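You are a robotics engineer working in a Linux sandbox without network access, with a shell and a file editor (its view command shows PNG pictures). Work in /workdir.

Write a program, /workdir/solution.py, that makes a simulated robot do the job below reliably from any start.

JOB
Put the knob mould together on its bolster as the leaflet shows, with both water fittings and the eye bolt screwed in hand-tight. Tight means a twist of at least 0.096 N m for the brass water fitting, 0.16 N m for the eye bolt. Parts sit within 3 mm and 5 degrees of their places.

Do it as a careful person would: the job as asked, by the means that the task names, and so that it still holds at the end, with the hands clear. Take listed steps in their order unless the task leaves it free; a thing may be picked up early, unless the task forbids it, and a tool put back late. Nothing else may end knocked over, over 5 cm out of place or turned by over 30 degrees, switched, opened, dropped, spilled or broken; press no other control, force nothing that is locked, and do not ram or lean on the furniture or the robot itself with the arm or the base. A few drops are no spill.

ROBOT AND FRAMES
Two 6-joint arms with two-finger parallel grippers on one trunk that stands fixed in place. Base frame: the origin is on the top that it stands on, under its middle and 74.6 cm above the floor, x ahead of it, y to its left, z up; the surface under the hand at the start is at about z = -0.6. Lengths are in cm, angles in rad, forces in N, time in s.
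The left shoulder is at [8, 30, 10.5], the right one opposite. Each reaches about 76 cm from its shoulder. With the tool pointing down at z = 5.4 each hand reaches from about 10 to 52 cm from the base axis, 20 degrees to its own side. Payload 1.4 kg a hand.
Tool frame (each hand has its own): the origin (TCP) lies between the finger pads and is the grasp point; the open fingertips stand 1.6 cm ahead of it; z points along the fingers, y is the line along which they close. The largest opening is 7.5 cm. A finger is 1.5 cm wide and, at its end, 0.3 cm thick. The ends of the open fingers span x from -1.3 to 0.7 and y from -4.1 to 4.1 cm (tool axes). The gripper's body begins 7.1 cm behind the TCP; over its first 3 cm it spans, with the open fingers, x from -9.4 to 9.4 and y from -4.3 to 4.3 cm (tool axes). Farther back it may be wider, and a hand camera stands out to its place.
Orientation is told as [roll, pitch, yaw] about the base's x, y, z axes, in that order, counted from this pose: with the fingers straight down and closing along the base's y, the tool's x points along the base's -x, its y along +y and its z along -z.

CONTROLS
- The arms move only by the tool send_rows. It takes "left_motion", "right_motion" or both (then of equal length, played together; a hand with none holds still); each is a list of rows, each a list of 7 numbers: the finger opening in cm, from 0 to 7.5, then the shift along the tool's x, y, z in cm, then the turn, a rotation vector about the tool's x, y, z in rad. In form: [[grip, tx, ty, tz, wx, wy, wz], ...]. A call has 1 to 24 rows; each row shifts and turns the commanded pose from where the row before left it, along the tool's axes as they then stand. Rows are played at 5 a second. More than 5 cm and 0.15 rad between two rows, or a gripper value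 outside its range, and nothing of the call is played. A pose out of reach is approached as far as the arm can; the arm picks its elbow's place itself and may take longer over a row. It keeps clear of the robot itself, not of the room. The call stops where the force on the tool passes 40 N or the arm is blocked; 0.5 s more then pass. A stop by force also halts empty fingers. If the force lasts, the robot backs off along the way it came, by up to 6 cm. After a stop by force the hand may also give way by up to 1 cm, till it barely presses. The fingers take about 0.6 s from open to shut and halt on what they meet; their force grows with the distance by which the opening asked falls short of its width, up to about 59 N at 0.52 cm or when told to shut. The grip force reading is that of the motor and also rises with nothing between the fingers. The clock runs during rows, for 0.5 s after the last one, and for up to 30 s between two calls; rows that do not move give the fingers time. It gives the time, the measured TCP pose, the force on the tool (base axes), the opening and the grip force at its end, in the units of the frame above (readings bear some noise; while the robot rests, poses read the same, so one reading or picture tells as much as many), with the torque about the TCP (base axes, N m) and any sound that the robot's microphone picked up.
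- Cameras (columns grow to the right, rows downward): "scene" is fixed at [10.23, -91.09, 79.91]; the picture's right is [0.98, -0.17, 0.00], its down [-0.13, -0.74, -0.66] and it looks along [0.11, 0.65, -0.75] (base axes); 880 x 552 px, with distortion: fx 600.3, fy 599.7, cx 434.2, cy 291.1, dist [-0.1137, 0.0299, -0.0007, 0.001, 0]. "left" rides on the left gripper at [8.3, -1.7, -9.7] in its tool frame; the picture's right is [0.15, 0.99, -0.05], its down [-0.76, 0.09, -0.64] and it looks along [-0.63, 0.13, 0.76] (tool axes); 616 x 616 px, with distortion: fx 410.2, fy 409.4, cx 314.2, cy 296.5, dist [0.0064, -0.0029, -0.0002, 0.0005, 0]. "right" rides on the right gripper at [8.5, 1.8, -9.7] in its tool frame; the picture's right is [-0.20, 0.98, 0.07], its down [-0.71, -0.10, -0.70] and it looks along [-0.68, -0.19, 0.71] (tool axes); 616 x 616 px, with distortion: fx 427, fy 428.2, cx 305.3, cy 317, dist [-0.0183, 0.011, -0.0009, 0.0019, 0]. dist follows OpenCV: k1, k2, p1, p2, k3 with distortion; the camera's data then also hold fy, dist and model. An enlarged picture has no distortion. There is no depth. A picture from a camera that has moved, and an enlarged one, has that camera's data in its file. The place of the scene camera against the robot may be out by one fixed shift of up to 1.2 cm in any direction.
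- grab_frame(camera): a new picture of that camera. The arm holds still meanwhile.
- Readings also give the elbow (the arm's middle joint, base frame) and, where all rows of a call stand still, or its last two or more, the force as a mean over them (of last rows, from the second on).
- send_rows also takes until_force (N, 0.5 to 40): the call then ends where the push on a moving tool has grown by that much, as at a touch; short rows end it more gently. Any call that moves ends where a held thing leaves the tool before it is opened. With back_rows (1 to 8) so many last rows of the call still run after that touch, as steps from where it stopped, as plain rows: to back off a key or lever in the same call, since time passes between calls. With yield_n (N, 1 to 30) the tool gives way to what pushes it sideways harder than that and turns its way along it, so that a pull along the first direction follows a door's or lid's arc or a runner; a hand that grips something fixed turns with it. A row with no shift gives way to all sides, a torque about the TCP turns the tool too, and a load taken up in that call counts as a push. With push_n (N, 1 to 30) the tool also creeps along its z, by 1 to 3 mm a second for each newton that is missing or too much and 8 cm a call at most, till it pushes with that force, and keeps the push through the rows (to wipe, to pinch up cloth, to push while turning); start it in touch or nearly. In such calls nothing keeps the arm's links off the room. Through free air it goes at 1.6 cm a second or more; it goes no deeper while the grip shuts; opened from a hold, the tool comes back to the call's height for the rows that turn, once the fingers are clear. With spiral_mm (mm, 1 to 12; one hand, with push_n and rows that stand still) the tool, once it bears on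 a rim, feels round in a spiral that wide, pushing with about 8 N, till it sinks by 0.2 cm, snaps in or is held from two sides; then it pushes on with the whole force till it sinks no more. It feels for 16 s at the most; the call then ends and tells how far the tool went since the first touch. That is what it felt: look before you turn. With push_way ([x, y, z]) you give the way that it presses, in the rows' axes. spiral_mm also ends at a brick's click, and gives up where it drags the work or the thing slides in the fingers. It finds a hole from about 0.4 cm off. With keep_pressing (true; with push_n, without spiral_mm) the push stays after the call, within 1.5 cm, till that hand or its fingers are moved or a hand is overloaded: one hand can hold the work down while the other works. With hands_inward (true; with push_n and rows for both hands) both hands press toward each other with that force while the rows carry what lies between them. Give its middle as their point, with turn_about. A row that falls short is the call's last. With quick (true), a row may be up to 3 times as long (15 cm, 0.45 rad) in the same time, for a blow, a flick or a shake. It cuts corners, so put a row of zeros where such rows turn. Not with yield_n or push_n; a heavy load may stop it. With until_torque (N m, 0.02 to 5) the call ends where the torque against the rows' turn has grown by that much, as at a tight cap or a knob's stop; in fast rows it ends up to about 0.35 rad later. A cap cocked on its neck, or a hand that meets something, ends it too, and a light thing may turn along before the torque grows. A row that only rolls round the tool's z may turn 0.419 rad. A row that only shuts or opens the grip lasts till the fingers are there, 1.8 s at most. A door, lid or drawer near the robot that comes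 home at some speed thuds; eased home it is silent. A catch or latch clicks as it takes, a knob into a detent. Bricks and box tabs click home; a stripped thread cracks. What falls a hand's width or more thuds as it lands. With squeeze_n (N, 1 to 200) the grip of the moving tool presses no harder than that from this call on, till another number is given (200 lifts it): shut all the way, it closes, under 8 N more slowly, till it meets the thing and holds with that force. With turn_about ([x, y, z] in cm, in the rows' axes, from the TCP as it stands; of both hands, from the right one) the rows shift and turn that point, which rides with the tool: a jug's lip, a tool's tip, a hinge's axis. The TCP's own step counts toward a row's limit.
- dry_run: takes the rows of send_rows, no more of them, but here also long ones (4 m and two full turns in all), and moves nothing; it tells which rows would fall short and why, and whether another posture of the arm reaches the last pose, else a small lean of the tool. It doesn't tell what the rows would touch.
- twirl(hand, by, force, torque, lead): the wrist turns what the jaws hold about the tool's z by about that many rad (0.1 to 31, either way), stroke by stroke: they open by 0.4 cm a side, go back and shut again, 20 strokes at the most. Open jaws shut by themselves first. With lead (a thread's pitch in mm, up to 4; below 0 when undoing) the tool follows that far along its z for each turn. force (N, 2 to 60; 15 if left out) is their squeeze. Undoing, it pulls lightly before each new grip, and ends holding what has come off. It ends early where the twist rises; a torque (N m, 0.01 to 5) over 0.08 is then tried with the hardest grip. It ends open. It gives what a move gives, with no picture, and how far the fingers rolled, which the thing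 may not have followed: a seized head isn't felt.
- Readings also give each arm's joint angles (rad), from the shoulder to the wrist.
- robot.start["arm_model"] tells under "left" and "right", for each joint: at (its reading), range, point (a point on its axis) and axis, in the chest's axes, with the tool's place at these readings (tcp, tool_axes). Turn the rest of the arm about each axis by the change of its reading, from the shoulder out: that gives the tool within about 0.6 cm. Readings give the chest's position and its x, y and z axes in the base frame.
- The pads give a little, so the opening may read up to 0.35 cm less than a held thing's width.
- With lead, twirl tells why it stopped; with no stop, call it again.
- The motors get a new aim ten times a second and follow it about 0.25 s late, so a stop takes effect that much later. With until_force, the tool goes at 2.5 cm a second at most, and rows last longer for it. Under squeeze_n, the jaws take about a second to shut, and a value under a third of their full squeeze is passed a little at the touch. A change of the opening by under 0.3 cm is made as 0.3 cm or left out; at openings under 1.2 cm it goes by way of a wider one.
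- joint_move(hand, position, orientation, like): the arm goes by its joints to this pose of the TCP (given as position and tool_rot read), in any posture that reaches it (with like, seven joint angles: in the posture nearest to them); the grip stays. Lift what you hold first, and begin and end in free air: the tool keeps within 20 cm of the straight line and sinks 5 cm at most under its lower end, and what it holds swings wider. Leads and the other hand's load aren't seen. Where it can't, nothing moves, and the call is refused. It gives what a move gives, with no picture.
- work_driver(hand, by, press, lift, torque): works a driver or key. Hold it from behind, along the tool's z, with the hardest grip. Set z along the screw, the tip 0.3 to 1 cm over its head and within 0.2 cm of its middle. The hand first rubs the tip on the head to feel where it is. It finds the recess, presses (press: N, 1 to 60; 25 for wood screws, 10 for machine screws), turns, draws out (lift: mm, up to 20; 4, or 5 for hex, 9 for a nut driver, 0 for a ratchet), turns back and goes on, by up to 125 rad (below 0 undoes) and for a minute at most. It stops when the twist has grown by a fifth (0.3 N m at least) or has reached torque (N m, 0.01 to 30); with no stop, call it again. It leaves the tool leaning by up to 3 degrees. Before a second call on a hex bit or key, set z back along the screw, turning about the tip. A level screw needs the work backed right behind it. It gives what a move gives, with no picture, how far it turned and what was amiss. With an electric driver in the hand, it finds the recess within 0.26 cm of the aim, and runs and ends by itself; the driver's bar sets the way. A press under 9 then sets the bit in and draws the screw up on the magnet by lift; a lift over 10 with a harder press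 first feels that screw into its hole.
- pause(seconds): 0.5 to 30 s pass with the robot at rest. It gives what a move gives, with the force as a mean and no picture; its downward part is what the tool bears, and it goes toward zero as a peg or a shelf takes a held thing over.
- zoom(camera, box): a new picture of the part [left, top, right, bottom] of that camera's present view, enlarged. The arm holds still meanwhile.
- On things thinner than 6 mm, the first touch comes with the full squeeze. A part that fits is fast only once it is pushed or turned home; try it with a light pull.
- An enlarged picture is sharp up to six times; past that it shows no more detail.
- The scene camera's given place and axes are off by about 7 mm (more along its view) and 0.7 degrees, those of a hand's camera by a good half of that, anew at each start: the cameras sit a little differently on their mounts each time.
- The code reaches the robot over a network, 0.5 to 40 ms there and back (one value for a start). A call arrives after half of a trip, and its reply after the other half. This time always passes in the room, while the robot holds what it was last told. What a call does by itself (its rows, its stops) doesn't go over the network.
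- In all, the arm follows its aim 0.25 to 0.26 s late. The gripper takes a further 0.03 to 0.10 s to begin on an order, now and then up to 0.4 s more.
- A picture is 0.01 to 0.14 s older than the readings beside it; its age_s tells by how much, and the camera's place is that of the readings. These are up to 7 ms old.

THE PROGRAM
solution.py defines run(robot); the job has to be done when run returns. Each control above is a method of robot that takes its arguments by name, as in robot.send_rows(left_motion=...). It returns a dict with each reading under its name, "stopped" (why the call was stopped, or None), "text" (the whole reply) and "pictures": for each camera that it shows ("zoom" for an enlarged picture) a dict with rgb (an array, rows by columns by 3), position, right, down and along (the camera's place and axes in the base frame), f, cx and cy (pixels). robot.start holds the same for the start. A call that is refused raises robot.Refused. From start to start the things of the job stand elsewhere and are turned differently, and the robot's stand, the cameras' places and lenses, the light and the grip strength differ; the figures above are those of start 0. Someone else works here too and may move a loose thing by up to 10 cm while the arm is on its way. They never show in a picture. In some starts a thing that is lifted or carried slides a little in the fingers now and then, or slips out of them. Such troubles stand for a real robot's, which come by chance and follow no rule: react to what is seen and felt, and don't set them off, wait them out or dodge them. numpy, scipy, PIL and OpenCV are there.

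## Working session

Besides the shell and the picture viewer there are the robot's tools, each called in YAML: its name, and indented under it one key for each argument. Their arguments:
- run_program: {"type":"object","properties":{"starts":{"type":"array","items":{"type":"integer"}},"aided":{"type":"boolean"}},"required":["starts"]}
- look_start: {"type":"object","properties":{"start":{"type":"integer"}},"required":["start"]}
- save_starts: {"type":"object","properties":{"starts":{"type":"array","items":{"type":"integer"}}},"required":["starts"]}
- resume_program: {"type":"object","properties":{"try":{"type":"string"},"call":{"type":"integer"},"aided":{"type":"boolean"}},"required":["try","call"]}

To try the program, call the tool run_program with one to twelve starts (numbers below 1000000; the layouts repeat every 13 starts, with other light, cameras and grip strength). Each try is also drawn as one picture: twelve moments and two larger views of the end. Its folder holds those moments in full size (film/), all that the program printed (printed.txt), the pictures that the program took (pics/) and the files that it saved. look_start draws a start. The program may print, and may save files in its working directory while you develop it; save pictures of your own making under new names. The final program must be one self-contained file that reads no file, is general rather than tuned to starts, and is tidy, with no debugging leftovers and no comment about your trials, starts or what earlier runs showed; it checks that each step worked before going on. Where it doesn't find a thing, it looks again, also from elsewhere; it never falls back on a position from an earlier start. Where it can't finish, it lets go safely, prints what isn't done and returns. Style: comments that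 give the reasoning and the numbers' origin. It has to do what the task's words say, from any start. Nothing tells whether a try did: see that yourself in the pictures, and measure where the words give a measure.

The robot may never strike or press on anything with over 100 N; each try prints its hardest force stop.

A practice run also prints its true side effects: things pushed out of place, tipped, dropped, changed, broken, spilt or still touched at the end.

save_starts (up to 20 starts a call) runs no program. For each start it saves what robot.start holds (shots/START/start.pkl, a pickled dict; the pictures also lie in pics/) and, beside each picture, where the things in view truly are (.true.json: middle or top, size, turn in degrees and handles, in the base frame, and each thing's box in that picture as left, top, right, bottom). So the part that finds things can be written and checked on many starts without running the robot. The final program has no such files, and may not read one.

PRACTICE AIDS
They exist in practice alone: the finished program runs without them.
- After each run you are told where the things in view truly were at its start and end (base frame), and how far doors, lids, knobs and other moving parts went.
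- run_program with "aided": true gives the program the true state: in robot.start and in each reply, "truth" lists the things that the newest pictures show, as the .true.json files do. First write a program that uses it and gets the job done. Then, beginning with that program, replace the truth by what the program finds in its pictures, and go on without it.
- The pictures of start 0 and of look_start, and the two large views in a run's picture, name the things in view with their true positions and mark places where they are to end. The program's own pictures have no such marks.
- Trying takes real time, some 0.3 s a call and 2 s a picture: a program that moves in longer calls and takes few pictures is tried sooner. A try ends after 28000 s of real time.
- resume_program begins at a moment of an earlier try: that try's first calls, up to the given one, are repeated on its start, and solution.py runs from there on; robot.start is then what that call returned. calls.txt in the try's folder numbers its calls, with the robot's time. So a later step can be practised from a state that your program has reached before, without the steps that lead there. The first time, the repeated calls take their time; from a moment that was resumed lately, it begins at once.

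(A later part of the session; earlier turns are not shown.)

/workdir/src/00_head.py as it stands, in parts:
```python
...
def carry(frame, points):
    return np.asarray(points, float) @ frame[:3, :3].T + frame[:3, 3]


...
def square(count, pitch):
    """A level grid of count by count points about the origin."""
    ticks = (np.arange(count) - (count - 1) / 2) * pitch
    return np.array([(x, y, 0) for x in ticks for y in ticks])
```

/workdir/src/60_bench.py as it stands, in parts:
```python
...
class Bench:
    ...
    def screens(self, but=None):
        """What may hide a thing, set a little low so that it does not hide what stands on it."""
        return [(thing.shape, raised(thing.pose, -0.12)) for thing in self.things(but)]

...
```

```bash
cd /workdir; cat src/60_bench.py
```

```text
# ------------------------------------------------------------------------------------- bench

# Places to look from: radius and bearing about the arm's foot, height, and the hand's turn from
# looking outward.  Turned aside, the camera sees what lies close to the arm's foot.
LOOKOUTS = [(23, -1.4, 16, 1.4), (23, -1.0, 16, 1.4), (25, -1.1, 15.5, 0), (25, -0.55, 15.5, 0),
            (25, 0, 15.5, 0), (25, 0.55, 15.5, 0), (25, 1.1, 15.5, 0), (33, 0.7, 14, 0)]

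# Poses over the bolster (x, y, z, turn, lean), spread so that every joint's error shows.
GAUGE_POSES = [(0, -2, 11, 0, 0), (0, 2, 5, 0, 0), (2, 0, 9, 1.4, 0), (0, 0, 5, 1.2, 0.2), (-2, 0, 9, -1.3, 0),
               (-1, -3, 6, -0.6, 0.25), (-5, -5.2, 4, 0, 0), (5, -5.2, 4, 0, 0), (0, -6, 11, 0, 0)]

MAP = 121                           # cells along a side of the table's map, 1 cm each
SURE = 0.3                          # a thing that is there shows 0.4 to 0.8 of its edges; chance gives 0.2


def hand_at(point, yaw, lean=0.0):
    """The tool pointing down at that point; lean swings the fingertips away from the camera."""
    return at(*point, yaw) @ pose(turn=(0, -lean, 0)) @ DOWN


def guesses_near(thing, guess):
    """The ways round in which a nearly symmetric thing could be taken to stand like that."""
    turns = [0] if thing.period < 80 * DEG else np.arange(0, thing.period - 0.01, max(thing.period / 2, PI / 2))
    return [guess @ at(yaw=turn) for turn in turns]


class Bench:
    """What is known of the things on the bench, and the looking that it comes from."""

    def __init__(self, arm):
        self.arm, self.kin = arm, arm.kin
        self.views, self.holders = [], []
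        self.parts = make_kit(1.0)[0]
        self.cells = square(MAP, 1.0) + (*self.kin.foot, 0)     # a map of the table about the arm
        self.mat = np.zeros(MAP * MAP, bool)                    # where the bare mat was seen
        self.covered = np.zeros(MAP * MAP, bool)                # where something unknown was seen
        self.strangers = np.zeros((0, 3))                       # points on those unknown things

    # ---- gauging the arm

    def look_from(self, lookouts):
        views = []
        for radius, bearing, z, turn in lookouts:
            self.arm.swing(self.arm.within_reach(hand_at(self.kin.polar(radius, bearing, z), bearing + turn)))
            views.append(self.arm.look())
        return views

    def survey(self):
        bearing = self.kin.bearing(self.arm.tool[:3, 3])
        self.arm.swing(hand_at(self.kin.polar(25, bearing, 15), bearing))
        self.views = self.look_from(LOOKOUTS)
        self.calibrate()
        self.parts, self.holders = make_kit(self.scale)
        self.cells[:, 2] = self.table
        self.find_parts()

    def spot_bolster(self, view):
        shape = bolster_shape()
        guesses = outline_matches(view, shape, 3.0, np.arange(-180, 180, 5) * DEG, 4)
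        return best(fit([view], shape, guess, [1.5, 1.5, 2, 0.08, 0.08, 0.1], 0.8) for guess in guesses)

    def calibrate(self):
        arm = self.arm
        rough, share, _ = best(self.spot_bolster(view) for view in self.views)
        if share < 0.35:
            raise Trouble("the bolster was not found")
        gauges = []
        for x, y, z, turn, lean in GAUGE_POSES:
            point = carry(at(*rough[:3, 3], yaw_of(rough)), (x, y, z))
            target = hand_at(point, self.kin.bearing(point) + turn, lean)
            if self.kin.reaches(target):
                arm.swing(target)
                gauges.append(arm.look())
        self.views += gauges
        self.find_mount()
        self.bolster, self.scale, sightings = rough, 1.0, []
        for view in gauges:
            view.eye = self.kin.forward(view.joints) @ arm.mount
            seen = inv(view.eye) @ self.bolster
            seen[:3, 3] /= self.scale
            found = fit([view], bolster_shape(), view.eye @ seen, [1, 1, 1, 0.05, 0.05, 0.05], 0.6)
            if found[1] < 0.45:
                found = best([found, self.spot_bolster(view)])
            if found[1] > 0.35:
                sightings.append((view.joints, inv(view.eye) @ found[0]))
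                self.adjust(sightings)
        if len(sightings) < 5:
            raise Trouble("the bolster was not seen well enough to gauge the arm by it")
        for view in self.views:
            view.eye = self.kin.forward(view.joints) @ arm.mount
        self.table = self.bolster[2, 3] - BOLSTER_HEIGHT * self.scale
        self.mould = Thing("bolster", bolster_shape(), self.scale, 360)      # its shape grows with each part
        self.mould.pose = self.bolster

    def find_mount(self):
        """Finds where the camera truly sits on the hand: in the mean of many pictures only the
        fingers stay sharp."""
        arm = self.arm
        arm.lens.image, arm.lens.eye = np.mean([view.image for view in self.views], axis=0), arm.told_mount
        guesses = [at(*shift) for shift in np.vstack([np.zeros(3), 0.5 * np.eye(3), -0.5 * np.eye(3)])]
        shift, share, _ = best(fit([arm.lens], finger_outline(WIDE), guess, [0.5] * 3 + [0.003] * 3, 0.8)
                               for guess in guesses)
        if share > 0.4:
            arm.mount = inv(shift) @ arm.told_mount
        for view in self.views:
            view.hand = [(hand_shape(WIDE), inv(arm.mount))]

    def adjust(self, sightings):
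        """Finds the arm's errors, the kit's size and the bolster's pose that explain all sightings."""
        usual = np.r_[0, 0.02, np.zeros(11), -0.02]      # the arm sags at the shoulder, its foot leans back
        spread = np.r_[0.004, 0.03, [0.05] * 4, [0.1] * 3, [0.006] * 3, 0.01, 0.008]
        noise = np.r_[[0.06] * 3, [0.004] * 3]      # mostly the joints' play

        def misfit(values):
            self.bolster, self.scale, self.kin.errors = at(*values[:4]), values[4], usual + values[5:] * spread
            misses = [values[5:], [(self.scale - 1) / 0.05]]
            for joints, seen in sightings:
                seen = seen.copy()
                seen[:3, 3] *= self.scale           # a larger bolster looks the same from farther off
                misses.append(gap(self.bolster, self.kin.forward(joints) @ self.arm.mount @ seen) / noise)
            return np.concatenate(misses)

        first = np.r_[self.bolster[:3, 3], yaw_of(self.bolster), self.scale, (self.kin.errors - usual) / spread]
        misfit(least_squares(misfit, first, method="lm", xtol=1e-5).x)

    # ---- what stands where

    def things(self, but=None):
        """Everything whose place is known; mounted parts count as the mould."""
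        loose = [part for part in self.parts if not part.done]
        return [thing for thing in [self.mould] + self.holders + loose if thing.pose is not None and thing is not but]

    def screens(self, but=None):
        """What may hide a thing, set a little low so that it does not hide what stands on it."""
        return [(thing.shape, raised(thing.pose, -0.12)) for thing in self.things(but)]

    def obstacles(self, but=None):
        return np.vstack([carry(thing.pose, thing.shape.edges[::2, :3]) for thing in self.things(but)] + [self.strangers])

    def chart(self, views):
        """Brings the map up to date.  What covers the mat and is not known, as the crates and the
        leaflet, is taken to be 8 cm high and to overhang by 1 cm, as the near crates do."""
        seen, bare = np.zeros((2, MAP * MAP), bool)
        for view in views:
            shown = view.shows(self.cells, self.screens()) & (norm(self.cells - view.eye[:3, 3]) < 50)
            seen |= shown
            bare |= shown & view.on_mat(self.cells)
        self.mat = np.where(seen, bare, self.mat)
        self.covered = np.where(seen, ~bare, self.covered)
        solid = cv2.erode(self.covered.reshape(MAP, MAP).astype(np.uint8), np.ones((3, 3)))     # not the mat's stains
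        rim = self.cells[(cv2.dilate(solid, np.ones((5, 5))) > solid).ravel()]
        self.strangers = np.vstack([rim + (0, 0, z) for z in (2, 5, 8)])

    def clearest(self, views, thing, frame, count):
        """The few views that show the most of a thing that stands there."""
        points, screens = carry(frame, thing.middle) + square(4, 0.6 * thing.radius), self.screens(thing)
        merit = [view.shows(points, screens).mean() ** 2 * view.pixels_per_cm(frame[:3, 3]) for view in views]
        return [views[i] for i in np.argsort(merit)[::-1][:count] if merit[i] > max(2, 0.5 * max(merit))]

    def scan(self, thing, views):
        """The likeliest poses of a thing on the mat, within the arm's reach."""
        slop = thing.radius / 10
        shifts, side = square(12, 1.4 * slop), 12 * 1.4 * slop
        tiles = square(int(110 / side) + 1, side)
        tiles = tiles[norm(tiles) < 54] + (*self.kin.foot, self.table)
        rest, bare, found = at(z=-thing.corners[:, 2].min()), self.cells[self.mat], []
        for tile in tiles:
            # The parts' pictures on the leaflet have no mat around them.
            if (norm(bare - tile) < side + 1).sum() < 0.3 * (side + 1) ** 2:
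                continue
            chosen = self.clearest(views, thing, at(*tile) @ rest, 2)
            for yaw in np.arange(0, thing.period - 0.15, 0.2) if chosen else ():
                frame = at(*tile, yaw) @ rest
                scores = np.mean([view.likeness(thing.shape.seen_from(carry(inv(frame), view.eye[:3, 3])),
                                                frame, shifts, slop) for view in chosen], axis=0)
                found.append((scores.max(), at(*shifts[scores.argmax()]) @ frame))
        poses = []
        for _, frame in sorted(found, key=lambda match: -match[0])[:150]:
            if sum(norm(frame[:3, 3] - other[:3, 3]) < thing.radius for other in poses) < 2 and self.vacant(thing, frame):
                poses.append(frame)
        return poses[:10]

    def vacant(self, thing, frame):
        middle = carry(frame, [thing.middle])
        return all(other.shape.distance(carry(inv(other.pose), middle)) > 0.3 for other in self.things(thing))

    def recognise(self, thing, views, guess):
        """The pose near a guess at which these views show the thing, and how plainly."""
        chosen, screens = self.clearest(views, thing, guess, 3), self.screens(thing)

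        def judge(what):
            tries = [[fit([view], what.shape, start, [0.6, 0.6, 0.3, 0.005, 0.005, 0.15], what.radius / 9, screens)
                      for view in chosen] for start in guesses_near(what, guess)]
            return max(((fits[0][0], np.mean([found[1] for found in fits])) for fits in tries), key=lambda one: one[1])

        if not chosen:
            return guess, 0.0
        frame, share = judge(thing)
        return frame, 0.0 if thing.twin and judge(thing.twin)[1] > share else share

    def search(self, thing, views, guesses=None):
        """Seeks a thing in these views.  Tells whether it was found."""
        guesses = guesses or self.scan(thing, views)
        frame, share = max((self.recognise(thing, views, guess) for guess in guesses),
                           key=lambda found: found[1], default=(None, 0))
        thing.pose = at(*frame[:3, 3], yaw_of(frame)) if share > 0.8 * SURE else None
        return thing.pose is not None

    def slots(self, part):
        """The poses in which a part may stand in its holder."""
        taken = np.array([other.pose[:2, 3] for other in self.things(part)])
        poses = [holder.pose @ at(*slot[:2], part.stands) for holder in self.holders
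                 if part in holder.parts and holder.pose is not None for slot in holder.slots]
        return [frame for frame in poses if norm(taken - frame[:2, 3]).min() > 1.5]

    def find_parts(self):
        """The large things first, as a corner of one may pass for a small one."""
        self.chart(self.views)
        loose = [part for part in self.parts if not part.stands]
        for thing in sorted(self.holders + loose, key=lambda one: -one.radius):
            if not self.search(thing, self.views):
                self.locate(thing)
        for holder in self.holders:
            for part in holder.parts:
                if not self.search(part, self.views, self.slots(part)):
                    self.locate(part)
        self.covered[:] = False
        self.chart(self.views)

    def locate(self, thing):
        """Looks for a thing anew: first about where it last was, then all over the bench."""
        rounds = [LOOKOUTS, [(radius + 4, bearing + 0.25, z - 2, turn) for radius, bearing, z, turn in LOOKOUTS]]
        if thing.pose is not None:
            radius = np.clip(norm(thing.pose[:2, 3] - self.kin.foot) - 4, 18, 34)
            bearing = self.kin.bearing(thing.pose[:3, 3])
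            rounds.insert(0, [(radius, bearing + aside, 14, 0) for aside in (-0.25, 0, 0.25)])
        self.arm.rise(max(0, self.table + 12 - self.arm.aimed[2, 3]), 1.5)
        for lookouts in rounds:
            views = self.look_from(lookouts)
            if self.search(thing, views, self.slots(thing) + self.scan(thing, views)):
                self.chart(views)
                return
        raise Trouble(f"the {thing.name} was not found")

    # ---- looking closely

    def refind(self, part):
        """Looks closely at a part that stands about where it was.  Tells whether it is there."""
        view, screens = self.arm.look(carry(part.pose, part.middle), part.radius + 1.5), self.screens(part)
        spread = [0.5, 0.5, 0.3, 0.006, 0.006, 0.1]
        frame, share, _ = best(track(view, part.shape, guess, square(15, 0.14), spread, screens)
                               for guess in guesses_near(part, part.pose))
        rival = part.twin and best(fit([view], part.twin.shape, guess, [0.1] * 3 + spread[3:], 0.2, screens)
                                   for guess in guesses_near(part.twin, frame))[1]
        if share < max(SURE, rival or 0):
            return False
        part.pose = at(*frame[:3, 3], yaw_of(frame))
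        return True

    def refind_mould(self):
        """Measures the mould from where the hand is, so that the arm's last errors cancel."""
        frame, share, _ = track(self.arm.look(), self.mould.shape, self.mould.pose, square(9, 0.2),
                                [0.3, 0.3, 0.3, 0.01, 0.01, 0.02], self.screens(self.mould))
        if share < 0.8 * SURE:
            raise Trouble("the bolster is not where it was")
        self.mould.pose = frame

    def proud(self, part):
        """How far a part is above its seat; endless if it is not over it."""
        miss = (inv(self.mould.pose) @ part.pose)[:3, 3] - part.seat
        return miss[2] if norm(miss[:2]) < 1 else np.inf

    def started(self, part):
        return self.proud(part) < part.depth - part.bite

    def gauge_in_seat(self, part):
        """Measures how deep and which way round a part stands in its seat.  Tells whether it is there."""
        was = inv(self.mould.pose) @ part.pose
        self.refind_mould()
        guess = self.mould.pose @ at(*part.seat[:2], was[2, 3], yaw_of(was))
        view = self.arm.look(carry(guess, part.middle), part.radius + 1.5)
        shifts = np.arange(-part.depth, part.depth, 0.1)[:, None] * (0, 0, 1)
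        turns = (0, -0.3, 0.3) if part.twist else (0,)      # the fingers may have slipped round it
        frame, share, _ = best(track(view, part.shape, guess @ at(yaw=turn), shifts,
                                     [0.02, 0.02, 0.3, 0.004, 0.004, 0.2], self.screens(part)) for turn in turns)
        if share > SURE:
            part.pose = frame
        return share > SURE

    def take_in(self, part):
        """Counts a seated part to the mould."""
        seated = inv(self.mould.pose) @ part.pose
        self.mould.shape.add(part.shape, at(*part.seat, yaw_of(seated)))
        part.done = True
```

```bash
cd /workdir; cat src/70_job.py
```

```text
# --------------------------------------------------------------------------------------- job
# The arm is a spring: upright, it presses with 6 to 9 N for each cm by which the command leads
# the tool.  Sideways it is six times softer, so the chamfers guide a part the last millimetre.

# Where to try a hole next, from where the camera sees it.  The chamfers catch 0.17 cm or more.
PECKS = [(0, 0), (0, 0), (0, 0.15), (0, -0.15), (0.15, 0), (-0.15, 0)]

FULL = 200                          # a squeeze_n that leaves the gripper its whole force


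class Job:
    def __init__(self, robot):
        self.arm = Arm(robot)
        self.kin = self.arm.kin
        self.bench = Bench(self.arm)
        self.load = None            # the part in the fingers
        self.held = None            # its pose in the tool's frame

    # ---- getting about

    def travel(self, target):
        """Up, over everything that stands on the way, and down to the target."""
        arm, kin = self.arm, self.kin
        ends = [arm.aimed, target]
        radii = [norm(end[:2, 3] - kin.foot) for end in ends]
        bearings = [kin.bearing(end[:3, 3]) for end in ends]
        # The leaflet and the crates stand farther out than 32 cm.
        inner = np.minimum(radii, 32) if abs(bearings[0] - bearings[1]) > 0.1 else radii
        corners = [(radii[0], bearings[0]), (inner[0], bearings[0]), (inner[1], bearings[1]), (radii[1], bearings[1])]
        route = np.array([kin.polar(*spot, 0)[:2] for a, b in zip(corners, corners[1:]) for spot in np.linspace(a, b, 25)])
        lowest = np.array([[0.7, 0, TIP], [-0.6, 0, TIP]])
        if self.load:
            lowest = np.vstack([lowest, carry(self.held, self.load.corners)])
        hang = max((-lowest @ end[2, :3]).max() for end in ends)
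        points = self.bench.obstacles(self.load)
        aside = norm(points[:, None, :2] - route).min(1) - max(4.5, norm(lowest[:, :2]).max()) - 1
        # Beside the route things may stand higher, as the hand widens upward at 45 degrees for 6 cm.
        tops = (points[:, 2] - np.clip(aside, 0, 6))[aside < 10]
        level = tops.max(initial=self.bench.table + 4.5) + 1.2 + hang
        stops = []
        for (radius, bearing), end in zip(corners, np.repeat(ends, 2, axis=0)):
            end[:3, 3] = kin.polar(radius, bearing, max(level, end[2, 3]))
            stops.append(arm.within_reach(end))
        stops.append(arm.within_reach(target))
        for stop, move in zip(stops, (arm.slide, arm.swing, arm.swing, arm.swing, arm.slide)):
            if norm(gap(arm.aimed, stop)) > 0.01:
                move(stop)

    def cost(self, frame, opening, obstacles):
        """How awkward it is to have the hand there: for the wrist's turn, and for want of room."""
        joints = self.kin.inverse(frame)
        if self.kin.slack(joints) < 0.05 or not self.kin.reaches(raised(frame, 2.5)):
            return np.inf
        near = (obstacles[:, 2] > frame[2, 3] - TIP) & (norm(obstacles - frame[:3, 3]) < 20)
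        room = hand_bulk(opening).distance(carry(inv(frame), obstacles[near]))
        return 0.3 * joints[5] ** 2 + 3 * max(0, 1.5 - room) ** 2

    def seat_for(self, part, held, width):
        """The cost and the pose on the bolster of the best way round to put in a part held so."""
        obstacles = self.bench.obstacles(part)
        seats = [at(*part.seat, turn) for turn in part.turns]
        costs = [self.cost(self.bench.mould.pose @ seat @ inv(held), width + 0.8, obstacles) for seat in seats]
        return min(costs), seats[np.argmin(costs)]

    def grasp_for(self, part, failed):
        """The best pose of the tool in the part's frame, and the width that the fingers meet.
        It keeps away from the grasps that have failed."""
        obstacles, choices = self.bench.obstacles(part), []
        for yaw, width in part.grips:
            for lean in np.arange(0, 0.61, 0.1):
                grasp = hand_at((0, 0, part.tips + 0.67 * np.sin(lean)), yaw, lean) @ at(z=-TIP)
                cost = self.cost(part.pose @ grasp, width + 1.6, obstacles) + (20 if part.twist else 5) * lean
                cost += sum(5 * max(0, 1 - norm(gap(grasp, other)[3:])) for other in failed)
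                choices.append((cost, grasp, width))
        least, choice = np.inf, None
        for cost, grasp, width in sorted(choices, key=lambda one: one[0]):
            if cost < least and not self.bench.started(part):
                cost += min(self.seat_for(part, inv(grasp), width)[0], 100)
            if cost < least:
                least, choice = cost, (grasp, width)
        if choice is None:
            raise Trouble("it is out of reach")
        return choice

    # ---- picking up

    def take(self, part, failed):
        """Goes to a part, with two more looks on the way down, and grips it."""
        arm, bench = self.arm, self.bench
        for _ in range(4):
            grasp, width = self.grasp_for(part, failed)
            over = part.height - part.tips + 0.6
            arm.grip = WIDE
            self.travel(raised(part.pose @ grasp, over + 2))
            if bench.refind(part):
                arm.grip = min(width + 1.6, WIDE)
                arm.slide(arm.within_reach(raised(part.pose @ grasp, over)), 0.7)
                arm.settle(arm.aimed, 0.25, 2)
                if bench.refind(part):
                    break
            arm.grip = WIDE
            bench.locate(part)
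        else:
            raise Trouble("it is not where it was seen")
        arm.slide(raised(part.pose @ grasp, 0.2), 0.6)
        if not (arm.settle(part.pose @ grasp, 0.07) and self.grip(part, width, FULL)):
            failed.append(grasp)
            raise Trouble("the fingers did not get hold of it")

    def grip(self, part, width, squeeze):
        """Shuts the fingers.  Tells whether they met the width that they should."""
        arm = self.arm
        self.held = inv(arm.tool) @ part.pose
        self.held[1, 3] = 0         # shutting draws it to the middle
        arm.fingers(0, squeeze_n=squeeze)
        if abs(arm.opening + 0.08 - width) < 0.25:      # the pads give a little
            self.load = part
        return self.load is part

    def lift(self, part, tries):
        """Lifts the load clear of its holder.  A pillar may sit very tight there, and then gives
        way only to a steady pull, by about 2 mm a minute."""
        arm = self.arm
        clear = arm.tool[2, 3] + 2.8
        # The pads slip at two thirds of their squeeze, and the robot stops at 40 N.
        most = min(0.52 * arm.squeeze, 30) * 0.85 ** tries
        for _ in range(250):
            left, spare = clear - arm.tool[2, 3], most + arm.force[2]
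            if left < 0:
                return
            if spare > 3 and gap(arm.tool, arm.aimed)[2] < 5.5:
                arm.rise(min(spare / 9, max(left + 0.6, 1)), 0.6)
            else:
                arm.wait(8)
        raise Trouble("it does not come free")

    def regard(self):
        """Measures how the load sits in the fingers, in which it may have slid."""
        arm, part = self.arm, self.load
        view = arm.look(carry(arm.tool @ self.held, part.middle), part.radius + 1.2)
        shifts = square(17, 0.14)[:, [0, 2, 1]] @ arm.tool[:3, :3].T
        for tilts in ((0,), (0, -0.15, 0.15, -0.3, 0.3)):
            frame, share, _ = best(track(view, part.shape, arm.tool @ pose(turn=(0, tilt, 0)) @ self.held, shifts,
                                         [0.2, 0.2, 0.2, 0.04, 0.04, 0.05]) for tilt in tilts)
            if share > 1.5 * SURE:
                break
        if share < SURE:
            raise Trouble("it is not seen in the fingers")
        self.held = inv(arm.tool) @ frame
        self.follow()

    def follow(self):
        if self.arm.opening < 0.3:
            raise Trouble("it slipped out of the fingers")
        self.load.pose = self.arm.tool @ self.held

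    # ---- putting in

    def lower(self, target, most):
        """Lowers the load upright towards that pose, till the command leads it by most() cm."""
        arm = self.arm
        slack = gap(arm.aimed, arm.tool)[2]         # what its weight and the friction take
        for _ in range(50):
            self.follow()
            level = raised(target, self.load.pose[2, 3] - target[2, 3]) @ inv(self.held)
            lead = gap(level, arm.aimed)
            push = -lead[2] - min(slack, 0.2)
            if push > most() or arm.force[2] > 31:
                return
            step = 0.2 if most() < 1 else 0.4
            lead = np.clip(lead + 0.5 * gap(arm.tool, level), -MOST_LEAD, MOST_LEAD)
            lead[2] = gap(level, arm.aimed)[2] - step
            arm.slide(nudged(level, lead), 0.2)

    def start(self, part, seat):
        """Brings the load over its seat and lowers it till it has gone in a little."""
        arm, bench = self.arm, self.bench

        def goal(height, x=0.0, y=0.0):
            return bench.mould.pose @ at(x, y, part.depth + height) @ seat @ inv(self.held)

        self.travel(goal(1.5))
        for number, aside in enumerate(PECKS):
            self.regard()
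            bench.refind_mould()
            arm.slide(goal(0.7), 0.5)
            arm.settle(goal(0.5), 0.1)
            self.regard()
            bench.refind_mould()
            arm.settle(goal(0.2, *aside), 0.05)
            most = part.push if part.twist else min(part.push + 0.6 * number, 4)
            self.lower(goal(0, *aside) @ self.held, lambda: most * (part.twist > 0 or not bench.started(part)))
            if bench.started(part):
                return
            arm.slide(goal(0.9), 0.5)
        raise Trouble("it did not go in")

    def push_home(self, part):
        """Pushes with about 15 N at the bottom, and with up to 30 N where a tight fit holds it back."""
        bench = self.bench
        yaw = yaw_of(inv(bench.mould.pose) @ part.pose)
        yaw -= wrap(yaw, part.period) if part.period > 1 else 0
        self.lower(bench.mould.pose @ at(*part.seat, yaw), lambda: 2 if bench.proud(part) < 0.1 else 4.5)

    def screw(self, part):
        """Runs a started thread down by half turns of the wrist, with a light grip and push."""
        arm, bench = self.arm, self.bench
        width, low, high = part.grips[0][1], *(self.kin.limits[5] + (0.15, -0.15))
        for _ in range(24):         # the threads take up to 5 turns
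            upright = tilt_of(arm.tool @ DOWN) < 0.06
            if upright and arm.roll(max(high - arm.aim[5], 0), until_torque=0.08, squeeze_n=15) and self.tighten(part):
                return
            self.release(2 * part.girth + 1.2)
            arm.roll(-part.period * np.floor((arm.aim[5] - low) / part.period))
            if not bench.gauge_in_seat(part):
                raise Trouble("it left its thread")
            yaw = yaw_of(arm.tool) + wrap(yaw_of(part.pose) - yaw_of(arm.tool), part.period)
            if arm.joints[5] + yaw_of(arm.tool) - yaw < low - 0.08:
                yaw -= part.period
            target = hand_at(carry(part.pose, (0, 0, part.tips + TIP)), yaw)
            if abs(yaw - yaw_of(arm.tool)) > 0.05:
                arm.roll(yaw_of(arm.tool) - yaw)
            if not (arm.settle(target, 0.1, 4) and self.grip(part, width, 15)):
                raise Trouble("the fingers did not get hold of it again")
            arm.rise(-0.3)
        raise Trouble("it did not get tight")

    def tighten(self, part):
        """Turns on in small steps with the full grip.  Tells whether the thread got tight."""
        arm, readings = self.arm, []
        arm.fingers(0, squeeze_n=FULL)
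        while arm.aim[5] < self.kin.limits[5, 1] - 0.06:
            arm.roll(0.035 if max(readings, default=0) < 2 * part.twist else 0.015)
            readings.append(arm.torque[2])
            # The reading holds up to 0.1 N m of the wrist's own friction, hence the wide margin.
            if len(readings) > 1 and min(readings[-2:]) > 1.7 * part.twist + 0.1:
                return True
            if len(readings) > 3 and np.mean(readings[-3:]) < 0.07:
                break
        return False

    # ---- letting go

    def release(self, opening):
        """Takes the push off the load, which now stands by itself, and opens."""
        arm = self.arm
        self.follow()
        self.load = None
        arm.slide(arm.tool, 0.7)
        arm.fingers(opening)

    def let_go(self):
        arm, part = self.arm, self.load
        self.release(arm.opening + 0.9)
        arm.rise(part.height - part.tips + 1)
        arm.fingers(WIDE)

    def set_down(self):
        """Stands the load on a free spot of the mat, with its long side across the arm."""
        bench, part = self.bench, self.load
        taken = np.vstack([bench.obstacles(part), bench.cells[~bench.mat]])[:, :2]
        spots = [self.kin.polar(radius, bearing, bench.table) for radius in range(20, 38, 2)
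                 for bearing in np.arange(-1.5, 1.5, 0.08)]
        spot = max(spots, key=lambda one: norm(taken - one[:2]).min())
        poses = [at(*spot, self.kin.bearing(spot) + turn) for turn in (PI / 2, -PI / 2)]
        target = max(poses, key=lambda one: self.kin.slack(self.kin.inverse(one @ inv(self.held))))
        self.travel(raised(target, 1.5) @ inv(self.held))
        self.lower(target, lambda: 0.9)
        self.let_go()

    def back_off(self, part):
        """After trouble: keeps hold of a load that would fall, else gets the hand clear."""
        arm = self.arm
        if self.load and arm.opening > 0.3:
            self.follow()
            if self.bench.started(part):
                self.let_go()
            return
        if self.load:
            part.pose, part.lost, self.load = arm.tool @ self.held, True, None
        arm.fingers(max(arm.opening + 0.9, 2 * part.girth + 1))
        arm.rise(max(0, self.bench.table + 11 - arm.aimed[2, 3]))
        arm.fingers(WIDE)

    # ---- one step of the leaflet

    def mount(self, part):
        """Goes on from wherever the part is, till the camera shows it seated."""
        bench, failed = self.bench, []
        for tries in range(7):
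            try:
                if part.lost:
                    bench.locate(part)
                    part.lost = False
                if not self.load:
                    self.take(part, failed)
                if not bench.started(part):
                    self.lift(part, tries)
                    self.regard()
                    cost, seat = self.seat_for(part, self.held, self.arm.opening)
                    if cost == np.inf:      # the wrist cannot turn that far: take it the other way round
                        self.set_down()
                        continue
                    self.start(part, seat)
                if part.twist:
                    self.screw(part)
                else:
                    self.push_home(part)
                self.let_go()
                part.lost = not bench.gauge_in_seat(part)
                if not part.lost and bench.proud(part) < 0.2:
                    bench.take_in(part)
                    return
            except Trouble as trouble:
                print(f"The {part.name}: {trouble}.")
                self.back_off(part)
        raise Trouble(f"the {part.name} could not be seated")

    def withdraw(self):
        arm = self.arm
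        if self.load:
            self.set_down()
        bearing = self.kin.bearing(arm.tool[:3, 3])
        arm.rise(max(0, 13 - arm.aimed[2, 3]), 1.5)
        arm.swing(arm.within_reach(hand_at(self.kin.polar(20, bearing, 16), bearing)))


def run(robot):
    job = Job(robot)
    try:
        job.bench.survey()
        for part in job.bench.parts:
            job.mount(part)
        print("The mould is put together.")
    except (Trouble, robot.Refused) as trouble:
        print(f"Stopped: {trouble}.  Not done:", ", ".join(part.name for part in job.bench.parts if not part.done))
    try:
        job.withdraw()
    except (Trouble, robot.Refused) as trouble:
        print(f"The hand could not be drawn back: {trouble}.")
```

```bash
cd /workdir/dev; cat hook.py; echo ------; cat e4.py; echo ------; cat d0.py; echo -----; cat d3.py; echo -----; cat sh.py; echo ----; cat raw.py; echo ----; cat tr.py; echo; cat lib.py; ls /workdir /workdir/dev; ls /workdir/runs | tail -20
```

```text
# ---- dev hook
import pickle, json, os, time, traceback, builtins
np.set_printoptions(precision=3,suppress=True,linewidth=200)
LOG=open('dev.txt','w',buffering=1); TAP=[None]
def log(*a): builtins.print('%4d'%(TAP[0].n if TAP[0] else 0),*a,file=LOG)
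def short(r): return [l for l in r['text'].split('\n') if l and not l.startswith(('left_','right','chest','clock','truth'))]
class Tap:
    def __init__(s,robot):
        s.r=robot; s.start=robot.start; s.Refused=robot.Refused; s.log=[]; s.n=0; s.rec('start',{},robot.start); TAP[0]=s
    def rec(s,name,k,r):
        d=dict(r); d['pictures']={c:{a:(v if a!='rgb' else cv2.imencode('.png',v)[1]) for a,v in p.items()} for c,p in r.get('pictures',{}).items()}
        d['call']=name; d['args']=k; s.log.append(d); s.last=r
    def __getattr__(s,name):
        def f(**k):
            flush(); r=getattr(s.r,name)(**k); s.n+=1; s.rec(name,k,r)
            if name not in('zoom','grab_frame') and short(r): log('   [%s]'%name,short(r))
            return r
        return f
    def save(s): flush(); pickle.dump(s.log,open('log.pkl','wb')); pickle.dump(FITLOG,open('fits.pkl','wb'))
def drawv(v,items,others=()):
    im=np.clip(v.image[:,:,::-1]*1.2,0,255).astype(np.uint8).copy()
    for sh,T in items:
        for u in v.project(carry(T,v.edges_of(sh,T,others)[:,:3])):
            cv2.circle(im,tuple(np.round(u*8).astype(int).tolist()),9,(255,0,255),-1,cv2.LINE_AA,3)
    return im[::-1,::-1]
FITS=[]; FITLOG=[]; _fit=fit; CTX=['']; NAME=['']
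def fit(views,shape,guess,spread,reach,others=()):
    r=_fit(views,shape,guess,spread,reach,others)
    if CTX[-1] in('refind','regard','refind_mould','check_seat'): FITS.append((r,views[0],shape,others,CTX[-1]))
    return r
def flush():
    if FITS:
        r,v,sh,o,c=max(FITS,key=lambda f:f[0][1]*f[0][2]); FITS.clear()
        cv2.imwrite('d%04d_%s.jpg'%(TAP[0].n,c),drawv(v,[(sh,r[0])],o)); FITLOG.append(dict(n=TAP[0].n,ctx=c,name=NAME[0],eye=v.eye,T=r[0],share=r[1],mount=JOB[0].arm.mount,opening=JOB[0].arm.opening,scale=JOB[0].bench.scale))
def share(): return 'share %.2f/%d'%max(FITS,key=lambda f:f[0][1]*f[0][2])[0][1:] if FITS else ''
JOB=[None]
def around(cls,name,before=None,after=None):
    f=getattr(cls,name)
    def g(s,*a,**k):
        CTX.append(name); b=before(s,*a) if before else None
        try: r=f(s,*a,**k)
        except Trouble as e: log('!!',name,e); raise
        finally: CTX.pop()
        if after: after(s,b,r,*a)
        return r
    setattr(cls,name,g)
def truth(name):
    key={'IN':'brass','OUT':'brass'}.get(name.split()[0],name.split()[0]); T=TAP[0].last.get('truth') or []
    b=[t for t in T if t['name']=='mould bolster']
    if b:
        b=b[0]; B=inv(at(*b['centre'][:2],b['foot_top_z'][1],b['yaw']*DEG)); s=(b['size'][0]+b['size'][1])/32
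        return [(carry(B,(*t['centre'][:2],t['foot_top_z'][0]))/s,round(t['yaw']-b['yaw']),t['tilt']) for t in T if key in t['name']]
def _init(s,*a): JOB[0]=s
around(Job,'__init__',_init)
def _m(s,p): NAME[0]=p.name; log('=====',p.name,'clock',[d['clock'] for d in TAP[0].log if 'clock' in d][-1],'cpu %.0f'%time.process_time())
around(Job,'mount',_m,lambda s,b,r,p:log('DONE',p.name,to_six(inv(s.bench.bolster@at(*p.seat))@p.pose),truth(p.name)))
for n in('fetch','insert','screw','let_go'): around(Job,n,lambda s,*a:log('--',CTX[-1]))
around(Job,'grasp_for',None,lambda s,b,r,p:log('grasp',s.kin.inverse(p.pose@r[0]),'lean %.2f'%(PI-tilt_of(r[0])),r[1]))
around(Job,'regard',lambda s:s.held,lambda s,b,r:log('regard',gap(b,s.held),share(),'op',s.arm.opening))
around(Bench,'refind',lambda s,p,*a:p.pose,lambda s,b,r,p,*a:log('refind',r,p.pose is not None and gap(b,p.pose),share()))
around(Bench,'refind_mould',lambda s:s.bolster,lambda s,b,r:log('mould',gap(b,s.bolster),share()))
around(Bench,'check_seat',None,lambda s,b,r,*a:log('check_seat',r,share()))
around(Bench,'calibrate',None,lambda s,b,r:log('scale',s.scale,s.kin.errors,to_six(s.bolster)))
def _p(s,b,r,*a):
    j=JOB[0]
    if j.load and CTX[-1] in('insert','screw','tighten','lower'):
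        log('    at',to_six(inv(j.bench.bolster@at(*j.load.seat))@s.tool@j.held),'lead',gap(s.tool,s.aimed),'F',s.force,'M',s.torque[2],s.opening,r or '')
around(Arm,'play',None,_p)
------
def find_parts(be):
    lay=json.load(open('/workdir/dev/lay.json')); s=be.scale
    b=[t for t in TAP[0].start['truth'] if t['name']=='mould bolster'][0]
    L=[l for l in lay.values() if any(t['centre']==b['centre'] for t in l)][0]
    X=be.bolster@inv(at(*b['centre'][:2],b['foot_top_z'][1],b['yaw']*DEG))
    for p in be.parts:
        key={'IN':'brass','OUT':'brass'}.get(p.name.split()[0],p.name.split()[0]); t=[t for t in L if key in t['name']][p.name.startswith('OUT')]
        p.pose=X@at(*t['centre'][:2],t['foot_top_z'][0],t['yaw']*DEG)
    for idx,dims in(((0,1,5,6),(5.6,5.6,1.6)),((2,8),(5.6,2.3,3.1))):
        c=np.mean([be.parts[i].pose[:2,3] for i in idx],0); be.holders.append((Shape().add(holder_shape(*dims),scale=s),at(*c,be.table,yaw_of(be.parts[idx[0]].pose))))
Bench.find_parts=find_parts
def run(robot):
    tap=Tap(robot)
    try:
        job=Job(tap); job.bench.survey()
        for p in job.bench.parts: job.mount(p)
    finally: tap.save()
------
from lib import *
D=pickle.load(open('c2.pkl','rb'))
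def dataset(st,tags=('survey_r','survey_t','cal')):
    d=D[st]; L,P=load(RUNS[st]); K=Kinematics(L[0]); K.errors=d['errors']; M,Mc=d['M'],d['Mc']; b=d['b']
    X=d['B']@inv(at(*b['centre'][:2],b['foot_top_z'][1],b['yaw']*DEG)); H=hand_shape(7.5)
    V=[View(p,K.forward(K.inverse(campose(p)@inv(M),False,np.array(p['st']['right_joint angles'])[JOINTS]))@Mc,[(H,inv(Mc))]) for p in P if p.get('tag') in tags and p['cam']=='right']
    return K,V,d['B'],d['sfit'],[(t['name'],X@at(*t['centre'][:2],t['foot_top_z'][0],t['yaw']*DEG)) for t in lay[str(st%13)]]
class Replay:
    class Refused(Exception): pass
    def __init__(s,run):
        s.L=pickle.load(open(f'/workdir/runs/{run}/log.pkl','rb')); s.n=0; s.start=s.get(0)
    def get(s,n):
        d=dict(s.L[n]); d['pictures']={c:dict(p,rgb=cv2.imdecode(p['rgb'],1)) for c,p in d['pictures'].items()}; return d
    def __getattr__(s,name):
        def f(**k):
            s.n+=1; assert s.L[s.n]['call']==name,(s.n,name,s.L[s.n]['call']); return s.get(s.n)
        return f
if __name__=='__main__':
    r=Replay('014_start3'); be=Bench(Arm(r)); Bench.find_parts=lambda s:0; be.survey()
    mont([drawv(v,[])[::-1,::-1] for v in be.views[:8]],'/workdir/v/a.png',4,.62)
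-----
from d0 import *
import time
KEY=lambda n:{'IN':'brass','OUT':'brass'}.get(n.split()[0],n.split()[0])
_rec=Bench.recognise; REC=[]
def rec(s,th,*a):
    r=_rec(s,th,*a); REC.append((th,*r)); return r
Bench.recognise=rec
Bench.locate=lambda s,t:print('LOCATE',t.name,end=' ')
def report(be,TR):
    for p in be.holders+be.parts:
        if p.pose is None: continue
        if p in be.holders: T=[t for n,t in TR if any(KEY(q.name) in n for q in p.parts)]; t=at(*np.mean([t[:3,3] for t in T],0),yaw_of(T[0]))
        else: t=min([t for n,t in TR if KEY(p.name) in n],key=lambda t:norm(t[:2,3]-p.pose[:2,3]))
        d=norm(t[:2,3]-p.pose[:2,3]); y=abs(wrap(yaw_of(t)-yaw_of(p.pose),p.period))*(p.period>.5)
        R=[r for r in REC if r[0] is p]
        print('%s %.0f/%.0f%s'%(p.name[:5],100*max(r[2] for r in R),100*max([r[2] for r in R if norm(r[1][:2,3]-p.pose[:2,3])>1],default=0),' WRONG %.1f %.2f'%(d,y) if d>.6 or y>.12 else ''),end=', ')
def mapim(be):
    im=np.zeros((MAP*MAP,3),np.uint8); im[be.mat]=(0,130,0); im[be.covered]=(0,0,160); im=im.reshape(MAP,MAP,3)
    for P,c in((be.obstacles(),(255,255,255)),(be.strangers,(0,160,255))):
        ij=np.clip(np.round(P[:,:2]-be.kin.foot+60).astype(int),0,MAP-1); im[ij[:,0],ij[:,1]]=c
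    return cv2.resize(im[:45:-1,::-1],None,fx=3,fy=3,interpolation=0)
if __name__=='__main__':
  for a in sys.argv[1:]:
    t0=time.time()
    if '_' in a:
        r=Replay(a); be=Bench(Arm(r)); be.survey(); b=[t for t in r.start['truth'] if t['name']=='mould bolster'][0]
        X=be.bolster@inv(at(*b['centre'][:2],b['foot_top_z'][1],b['yaw']*DEG)); TR=[(t['name'],X@at(*t['centre'][:2],t['foot_top_z'][0],t['yaw']*DEG)) for d in r.L[:36] for t in d.get('truth') or []]
    else:
        K,V,B,s,TR=dataset(int(a)); be=Bench(type('A',(),dict(kin=K))); be.views=V; be.scale=s; be.table=B[2,3]-3.5*s; be.mould=Thing('b',bolster_shape(),s,360); be.mould.pose=B
        be.parts,be.holders=make_kit(s); be.cells[:,2]=be.table; be.find_parts()
    print(a,'%.0fs'%(time.time()-t0),end=' '); report(be,TR); print(flush=True); cv2.imwrite(f'/workdir/v/map_{a}.png',mapim(be))
-----
import sys,re,glob
f=glob.glob(f'/workdir/runs/{sys.argv[1]}/dev.txt')[0]; a,b=int(sys.argv[2]),int(sys.argv[3]); mode=sys.argv[4] if len(sys.argv)>4 else 'a'
out=[]
for l in open(f):
    m=re.match(r'\s*(\d+) ',l)
    if not m or not a<=int(m[1])<=b: continue
    if ' at [' in l:
        v=[float(x) for x in re.findall(r'-?\d+\.?\d*',l)]
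        if mode=='t': out.append('%d:%.2f/%.3f/%.2f/%.2f '%(v[0],v[6],v[12],v[16],v[17]))
        if mode=='a': out.append('%d %.2f %.2f %.2f r %.0f %.0f %.0f L %.2f %.2f %.2f F %.0f\n'%(v[0],*v[1:4],*[1e3*x for x in v[4:7]],*v[7:10],v[15]))
    else: out.append(re.sub(r'(?<!\d)0\.','.',re.sub(r' +',' ',l.replace('array','')).replace('[ ','[')).lstrip()[:190].rstrip()+'\n')
print(''.join(out))
----
from util import *
L=pickle.load(open(f'/workdir/runs/{sys.argv[1]}/log.pkl','rb'))
for n in range(int(sys.argv[2]),min(len(L),int(sys.argv[3])+1)):
    d=L[n]
    if 'right_position' in d:
        m=np.array(d['args'].get('right_motion',[[0]*7]))
        print(n,'t',d['clock'],len(m),m[:,1:4].sum(0).round(2),'|',d['right_position'],d['right_tool_rot'],'F',d['right_force'],'M',d['right_torque'],d['right_opening'],d['right_gripper_force'],[l[:60] for l in d['text'].split('\n') if l and not l.startswith(('left_','right','chest','clock','truth'))] or '')
----
from util import *
L=pickle.load(open(f'/workdir/runs/{sys.argv[1]}/log.pkl','rb')); last=None
for n in range(int(sys.argv[3]),min(len(L),int(sys.argv[4])+1)):
    t=[(t['centre'][:2],t['foot_top_z'][0],t['yaw'],t['tilt']) for t in L[n].get('truth') or [] if sys.argv[2] in t['name']]
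    if t and t!=last: print(n,t,L[n].get('right_opening'),L[n].get('right_torque',[0,0,0])[2]); last=t

import glob
from util import *
for _f in sorted(glob.glob('/workdir/src/[0-9]*.py')): exec(compile(open(_f).read(),_f,'exec'))
def drawv(v,items,k=1,gain=1,others=()):
    im=cv2.resize(np.clip(v.image[:,:,::-1]*gain,0,255).astype(np.uint8),None,fx=k,fy=k,interpolation=cv2.INTER_CUBIC)
    for sh,T in items:
        for u in v.project(carry(T,v.edges_of(sh,T,others)[:,:3])):
            cv2.circle(im,tuple(np.round(((u+.5)*k-.5)*8).astype(int).tolist()),7,(255,0,255),-1,cv2.LINE_AA,3)
    return im
def campose(p):
    T=np.eye(4);T[:3,:3]=Rotation.from_matrix(np.array([p['right'],p['down'],p['along']]).T).as_matrix();T[:3,3]=p['position'];return T
def toolpose(st,h='right'):
    T=np.eye(4);T[:3,:3]=Rotation.from_euler('xyz',st[h+'_tool_rot']).as_matrix();T=T@DOWN;T[:3,3]=st[h+'_position'];return T
def ba(make,g0,keys,groups,reaches,prior=.1,verbose=True):
    """groups: dict(T, T0, spread, views=[(view,arg)]) ; make(g,arg)->Shape"""
    g=dict(g0)
    for it,reach in enumerate(reaches):
        n0=len(keys);N=n0+6*len(groups);H=np.zeros((N,N));b=np.zeros(N);cache={};tot=[]
        H[:n0,:n0]=np.eye(n0)/prior**2;b[:n0]=[(g0[k]-g[k])/prior**2 for k in keys]
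        for gi,G in enumerate(groups):
            idx=np.r_[:n0,n0+6*gi:n0+6*gi+6];T=G['T'];st=1/np.array(G['spread'])**2
            H[idx[n0:],idx[n0:]]+=st;b[idx[n0:]]-=st*to_six(inv(G['T0'])@T)
            for v,arg in G['views']:
                if arg not in cache:
                    sh=make(g,arg);D=[]
                    for k in keys:
                        for e in(1e-5,-1e-5):
                            E=make({**g,k:g[k]+e},arg).edges
                            if E.shape==sh.edges.shape: break
                        D.append((E[:,:3]-sh.edges[:,:3])/e)
                    cache[arg]=sh,np.array(D),{r.tobytes():i for i,r in enumerate(sh.edges[:,:6].copy())}
                sh,D,ix=cache[arg];E=v.edges_of(sh,T,G.get('others',()))
                if not len(E): continue
                ii=[ix[r.tobytes()] for r in E]
                uv,n=v.across(E,T);d,c=v.nearest_edges(uv,n,reach);w=c/(1+(d/(.45*reach))**2)**2;tot.append(w.mean());w=w/reach**2
                J=np.array([((v.project(carry(T,E[:,:3]+1e-4*e[ii]))-uv)*n).sum(1)/1e-4 for e in D]+[((v.project(carry(T@e,E[:,:3]))-uv)*n).sum(1)/TINY for e in TINY_STEPS]).T
                H[np.ix_(idx,idx)]+=J.T@(J*w[:,None]);b[idx]+=J.T@(w*d)
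        x=np.linalg.solve(H,b)*1.2
        for k,e in zip(keys,x): g[k]=float(g[k]+e)
        for gi,G in enumerate(groups): G['T']=G['T']@from_six(x[n0+6*gi:n0+6*gi+6])
    if verbose: print(np.round(tot,2),{k:round(g[k],3) for k in keys})
    return g
RUNS={0:'006_start0',1:'006_start1',2:'006_start2',3:'006_start3',**{s:f'007_start{s}' for s in (13,5,6,7,10,11,12,17)}}
lay=json.load(open('/workdir/dev/lay.json'))
/workdir:
dev
mont.py
pics
runs
shots
solution.py
src
src_old
start0
v

/workdir/dev:
base0.py
base1.py
c1.pkl
c1.py
c2.pkl
c2.py
c3.py
c4.py
c5.py
collect.py
d0.py
d1.py
d2.py
d3.py
e1.py
e2.py
e3.py
e4.py
f1.py
f2.pkl
f2.py
geo0.py
hook.py
k1.pkl
k1.py
k2.pkl
k2.py
k3.py
k4.py
k5.py
k6.py
l1.py
lay.json
lib.py
mklay.py
r1.py
r2.py
r3.py
raw.py
sh.py
shp.py
tr.py
util.py
x0.py
007_start5
007_start6
007_start7
008_start0
009_start0
010_start10
011_start10
011_start2
011_start3
012_start5
013_start10
013_start5
014_start0
014_start1
014_start3
014_start5
015_start5
016_start5
017_start5
018_start0
```

```bash
cd /workdir; python - <<'E'
import re
p='src/60_bench.py'; s=open(p).read()
s=s.replace("""    turns = [0] if thing.period < 80 * DEG else np.arange(0, thing.period - 0.01, max(thing.period / 2, PI / 2))
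    return [guess @ at(yaw=turn) for turn in turns]
""","""    return [guess, guess @ at(yaw=thing.period / 2)] if thing.period > ROUND * DEG else [guess]
""")
s=s.replace("points, screens = carry(frame, thing.middle) + square(4, 0.6 * thing.radius), self.screens(thing)","points, screens = carry(frame, (0, 0, 0.8 * thing.height)) + square(4, 0.6 * thing.radius), self.screens(thing)")
open(p,'w').write(s)
E
cd dev; (python d3.py 014_start5 7 > /tmp/a.txt &  python d3.py 014_start3 11 >/tmp/b.txt; wait); cat /tmp/a.txt /tmp/b.txt; grep -n -i "reach" /workdir/runs/014_start0/dev.txt | head -5
```

```text
LOCATE thick pillar LOCATE IN water fitting LOCATE OUT water fitting 014_start5 29s squar 74/14, long  55/22, eye b 58/0, round 63/26, oblon 66/21, thin  31/18, cavit 49/15, sprue 61/16, locat 66/19, 
7 30s squar 73/29, long  66/30, IN wa 61/55, OUT w 55/0, eye b 64/0, round 63/22, oblon 45/27, thick 48/0, thin  52/25, cavit 47/18, sprue 78/16, locat 79/16, 
014_start3 29s squar 89/25, long  55/23, IN wa 60/57, OUT w 57/0, eye b 64/0, round 50/16, oblon 59/14, thick 45/0, thin  35/17, cavit 52/18, sprue 68/15, locat 65/20, 
11 34s squar 80/36, long  51/32, IN wa 60/48, OUT w 48/0, eye b 67/0, round 70/15, oblon 67/22, thick 52/0, thin  51/20, cavit 52/27, sprue 74/16, locat 75/18, 
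33:  82     at [-0.111 -0.083  0.324  0.006 -0.002  1.321] lead [0. 0. 0. 0. 0. 0.] F [ 0.4 -1.   4.2] M 0.06 1.6 out of reach
42: 101     at [ 0.015 -0.085  0.342 -0.005 -0.001  0.175] lead [0. 0. 0. 0. 0. 0.] F [-0.5 -0.9  4.5] M 0.02 1.62 out of reach
51: 120     at [ 0.015 -0.024  0.397  0.002  0.003 -0.874] lead [0. 0. 0. 0. 0. 0.] F [-0.4  1.5  3.5] M 0.04 1.62 out of reach
60: 139     at [ 0.043  0.032  0.361  0.014 -0.001 -1.956] lead [0. 0. 0. 0. 0. 0.] F [1.  0.4 3.7] M 0.04 1.62 out of reach
157: 328     at [ 0.021  0.016  0.422  0.004  0.003 -2.622] lead [0. 0. 0. 0. 0. 0.] F [-0.8 -1.  -0.8] M 0.0 1.71 out of reach
```

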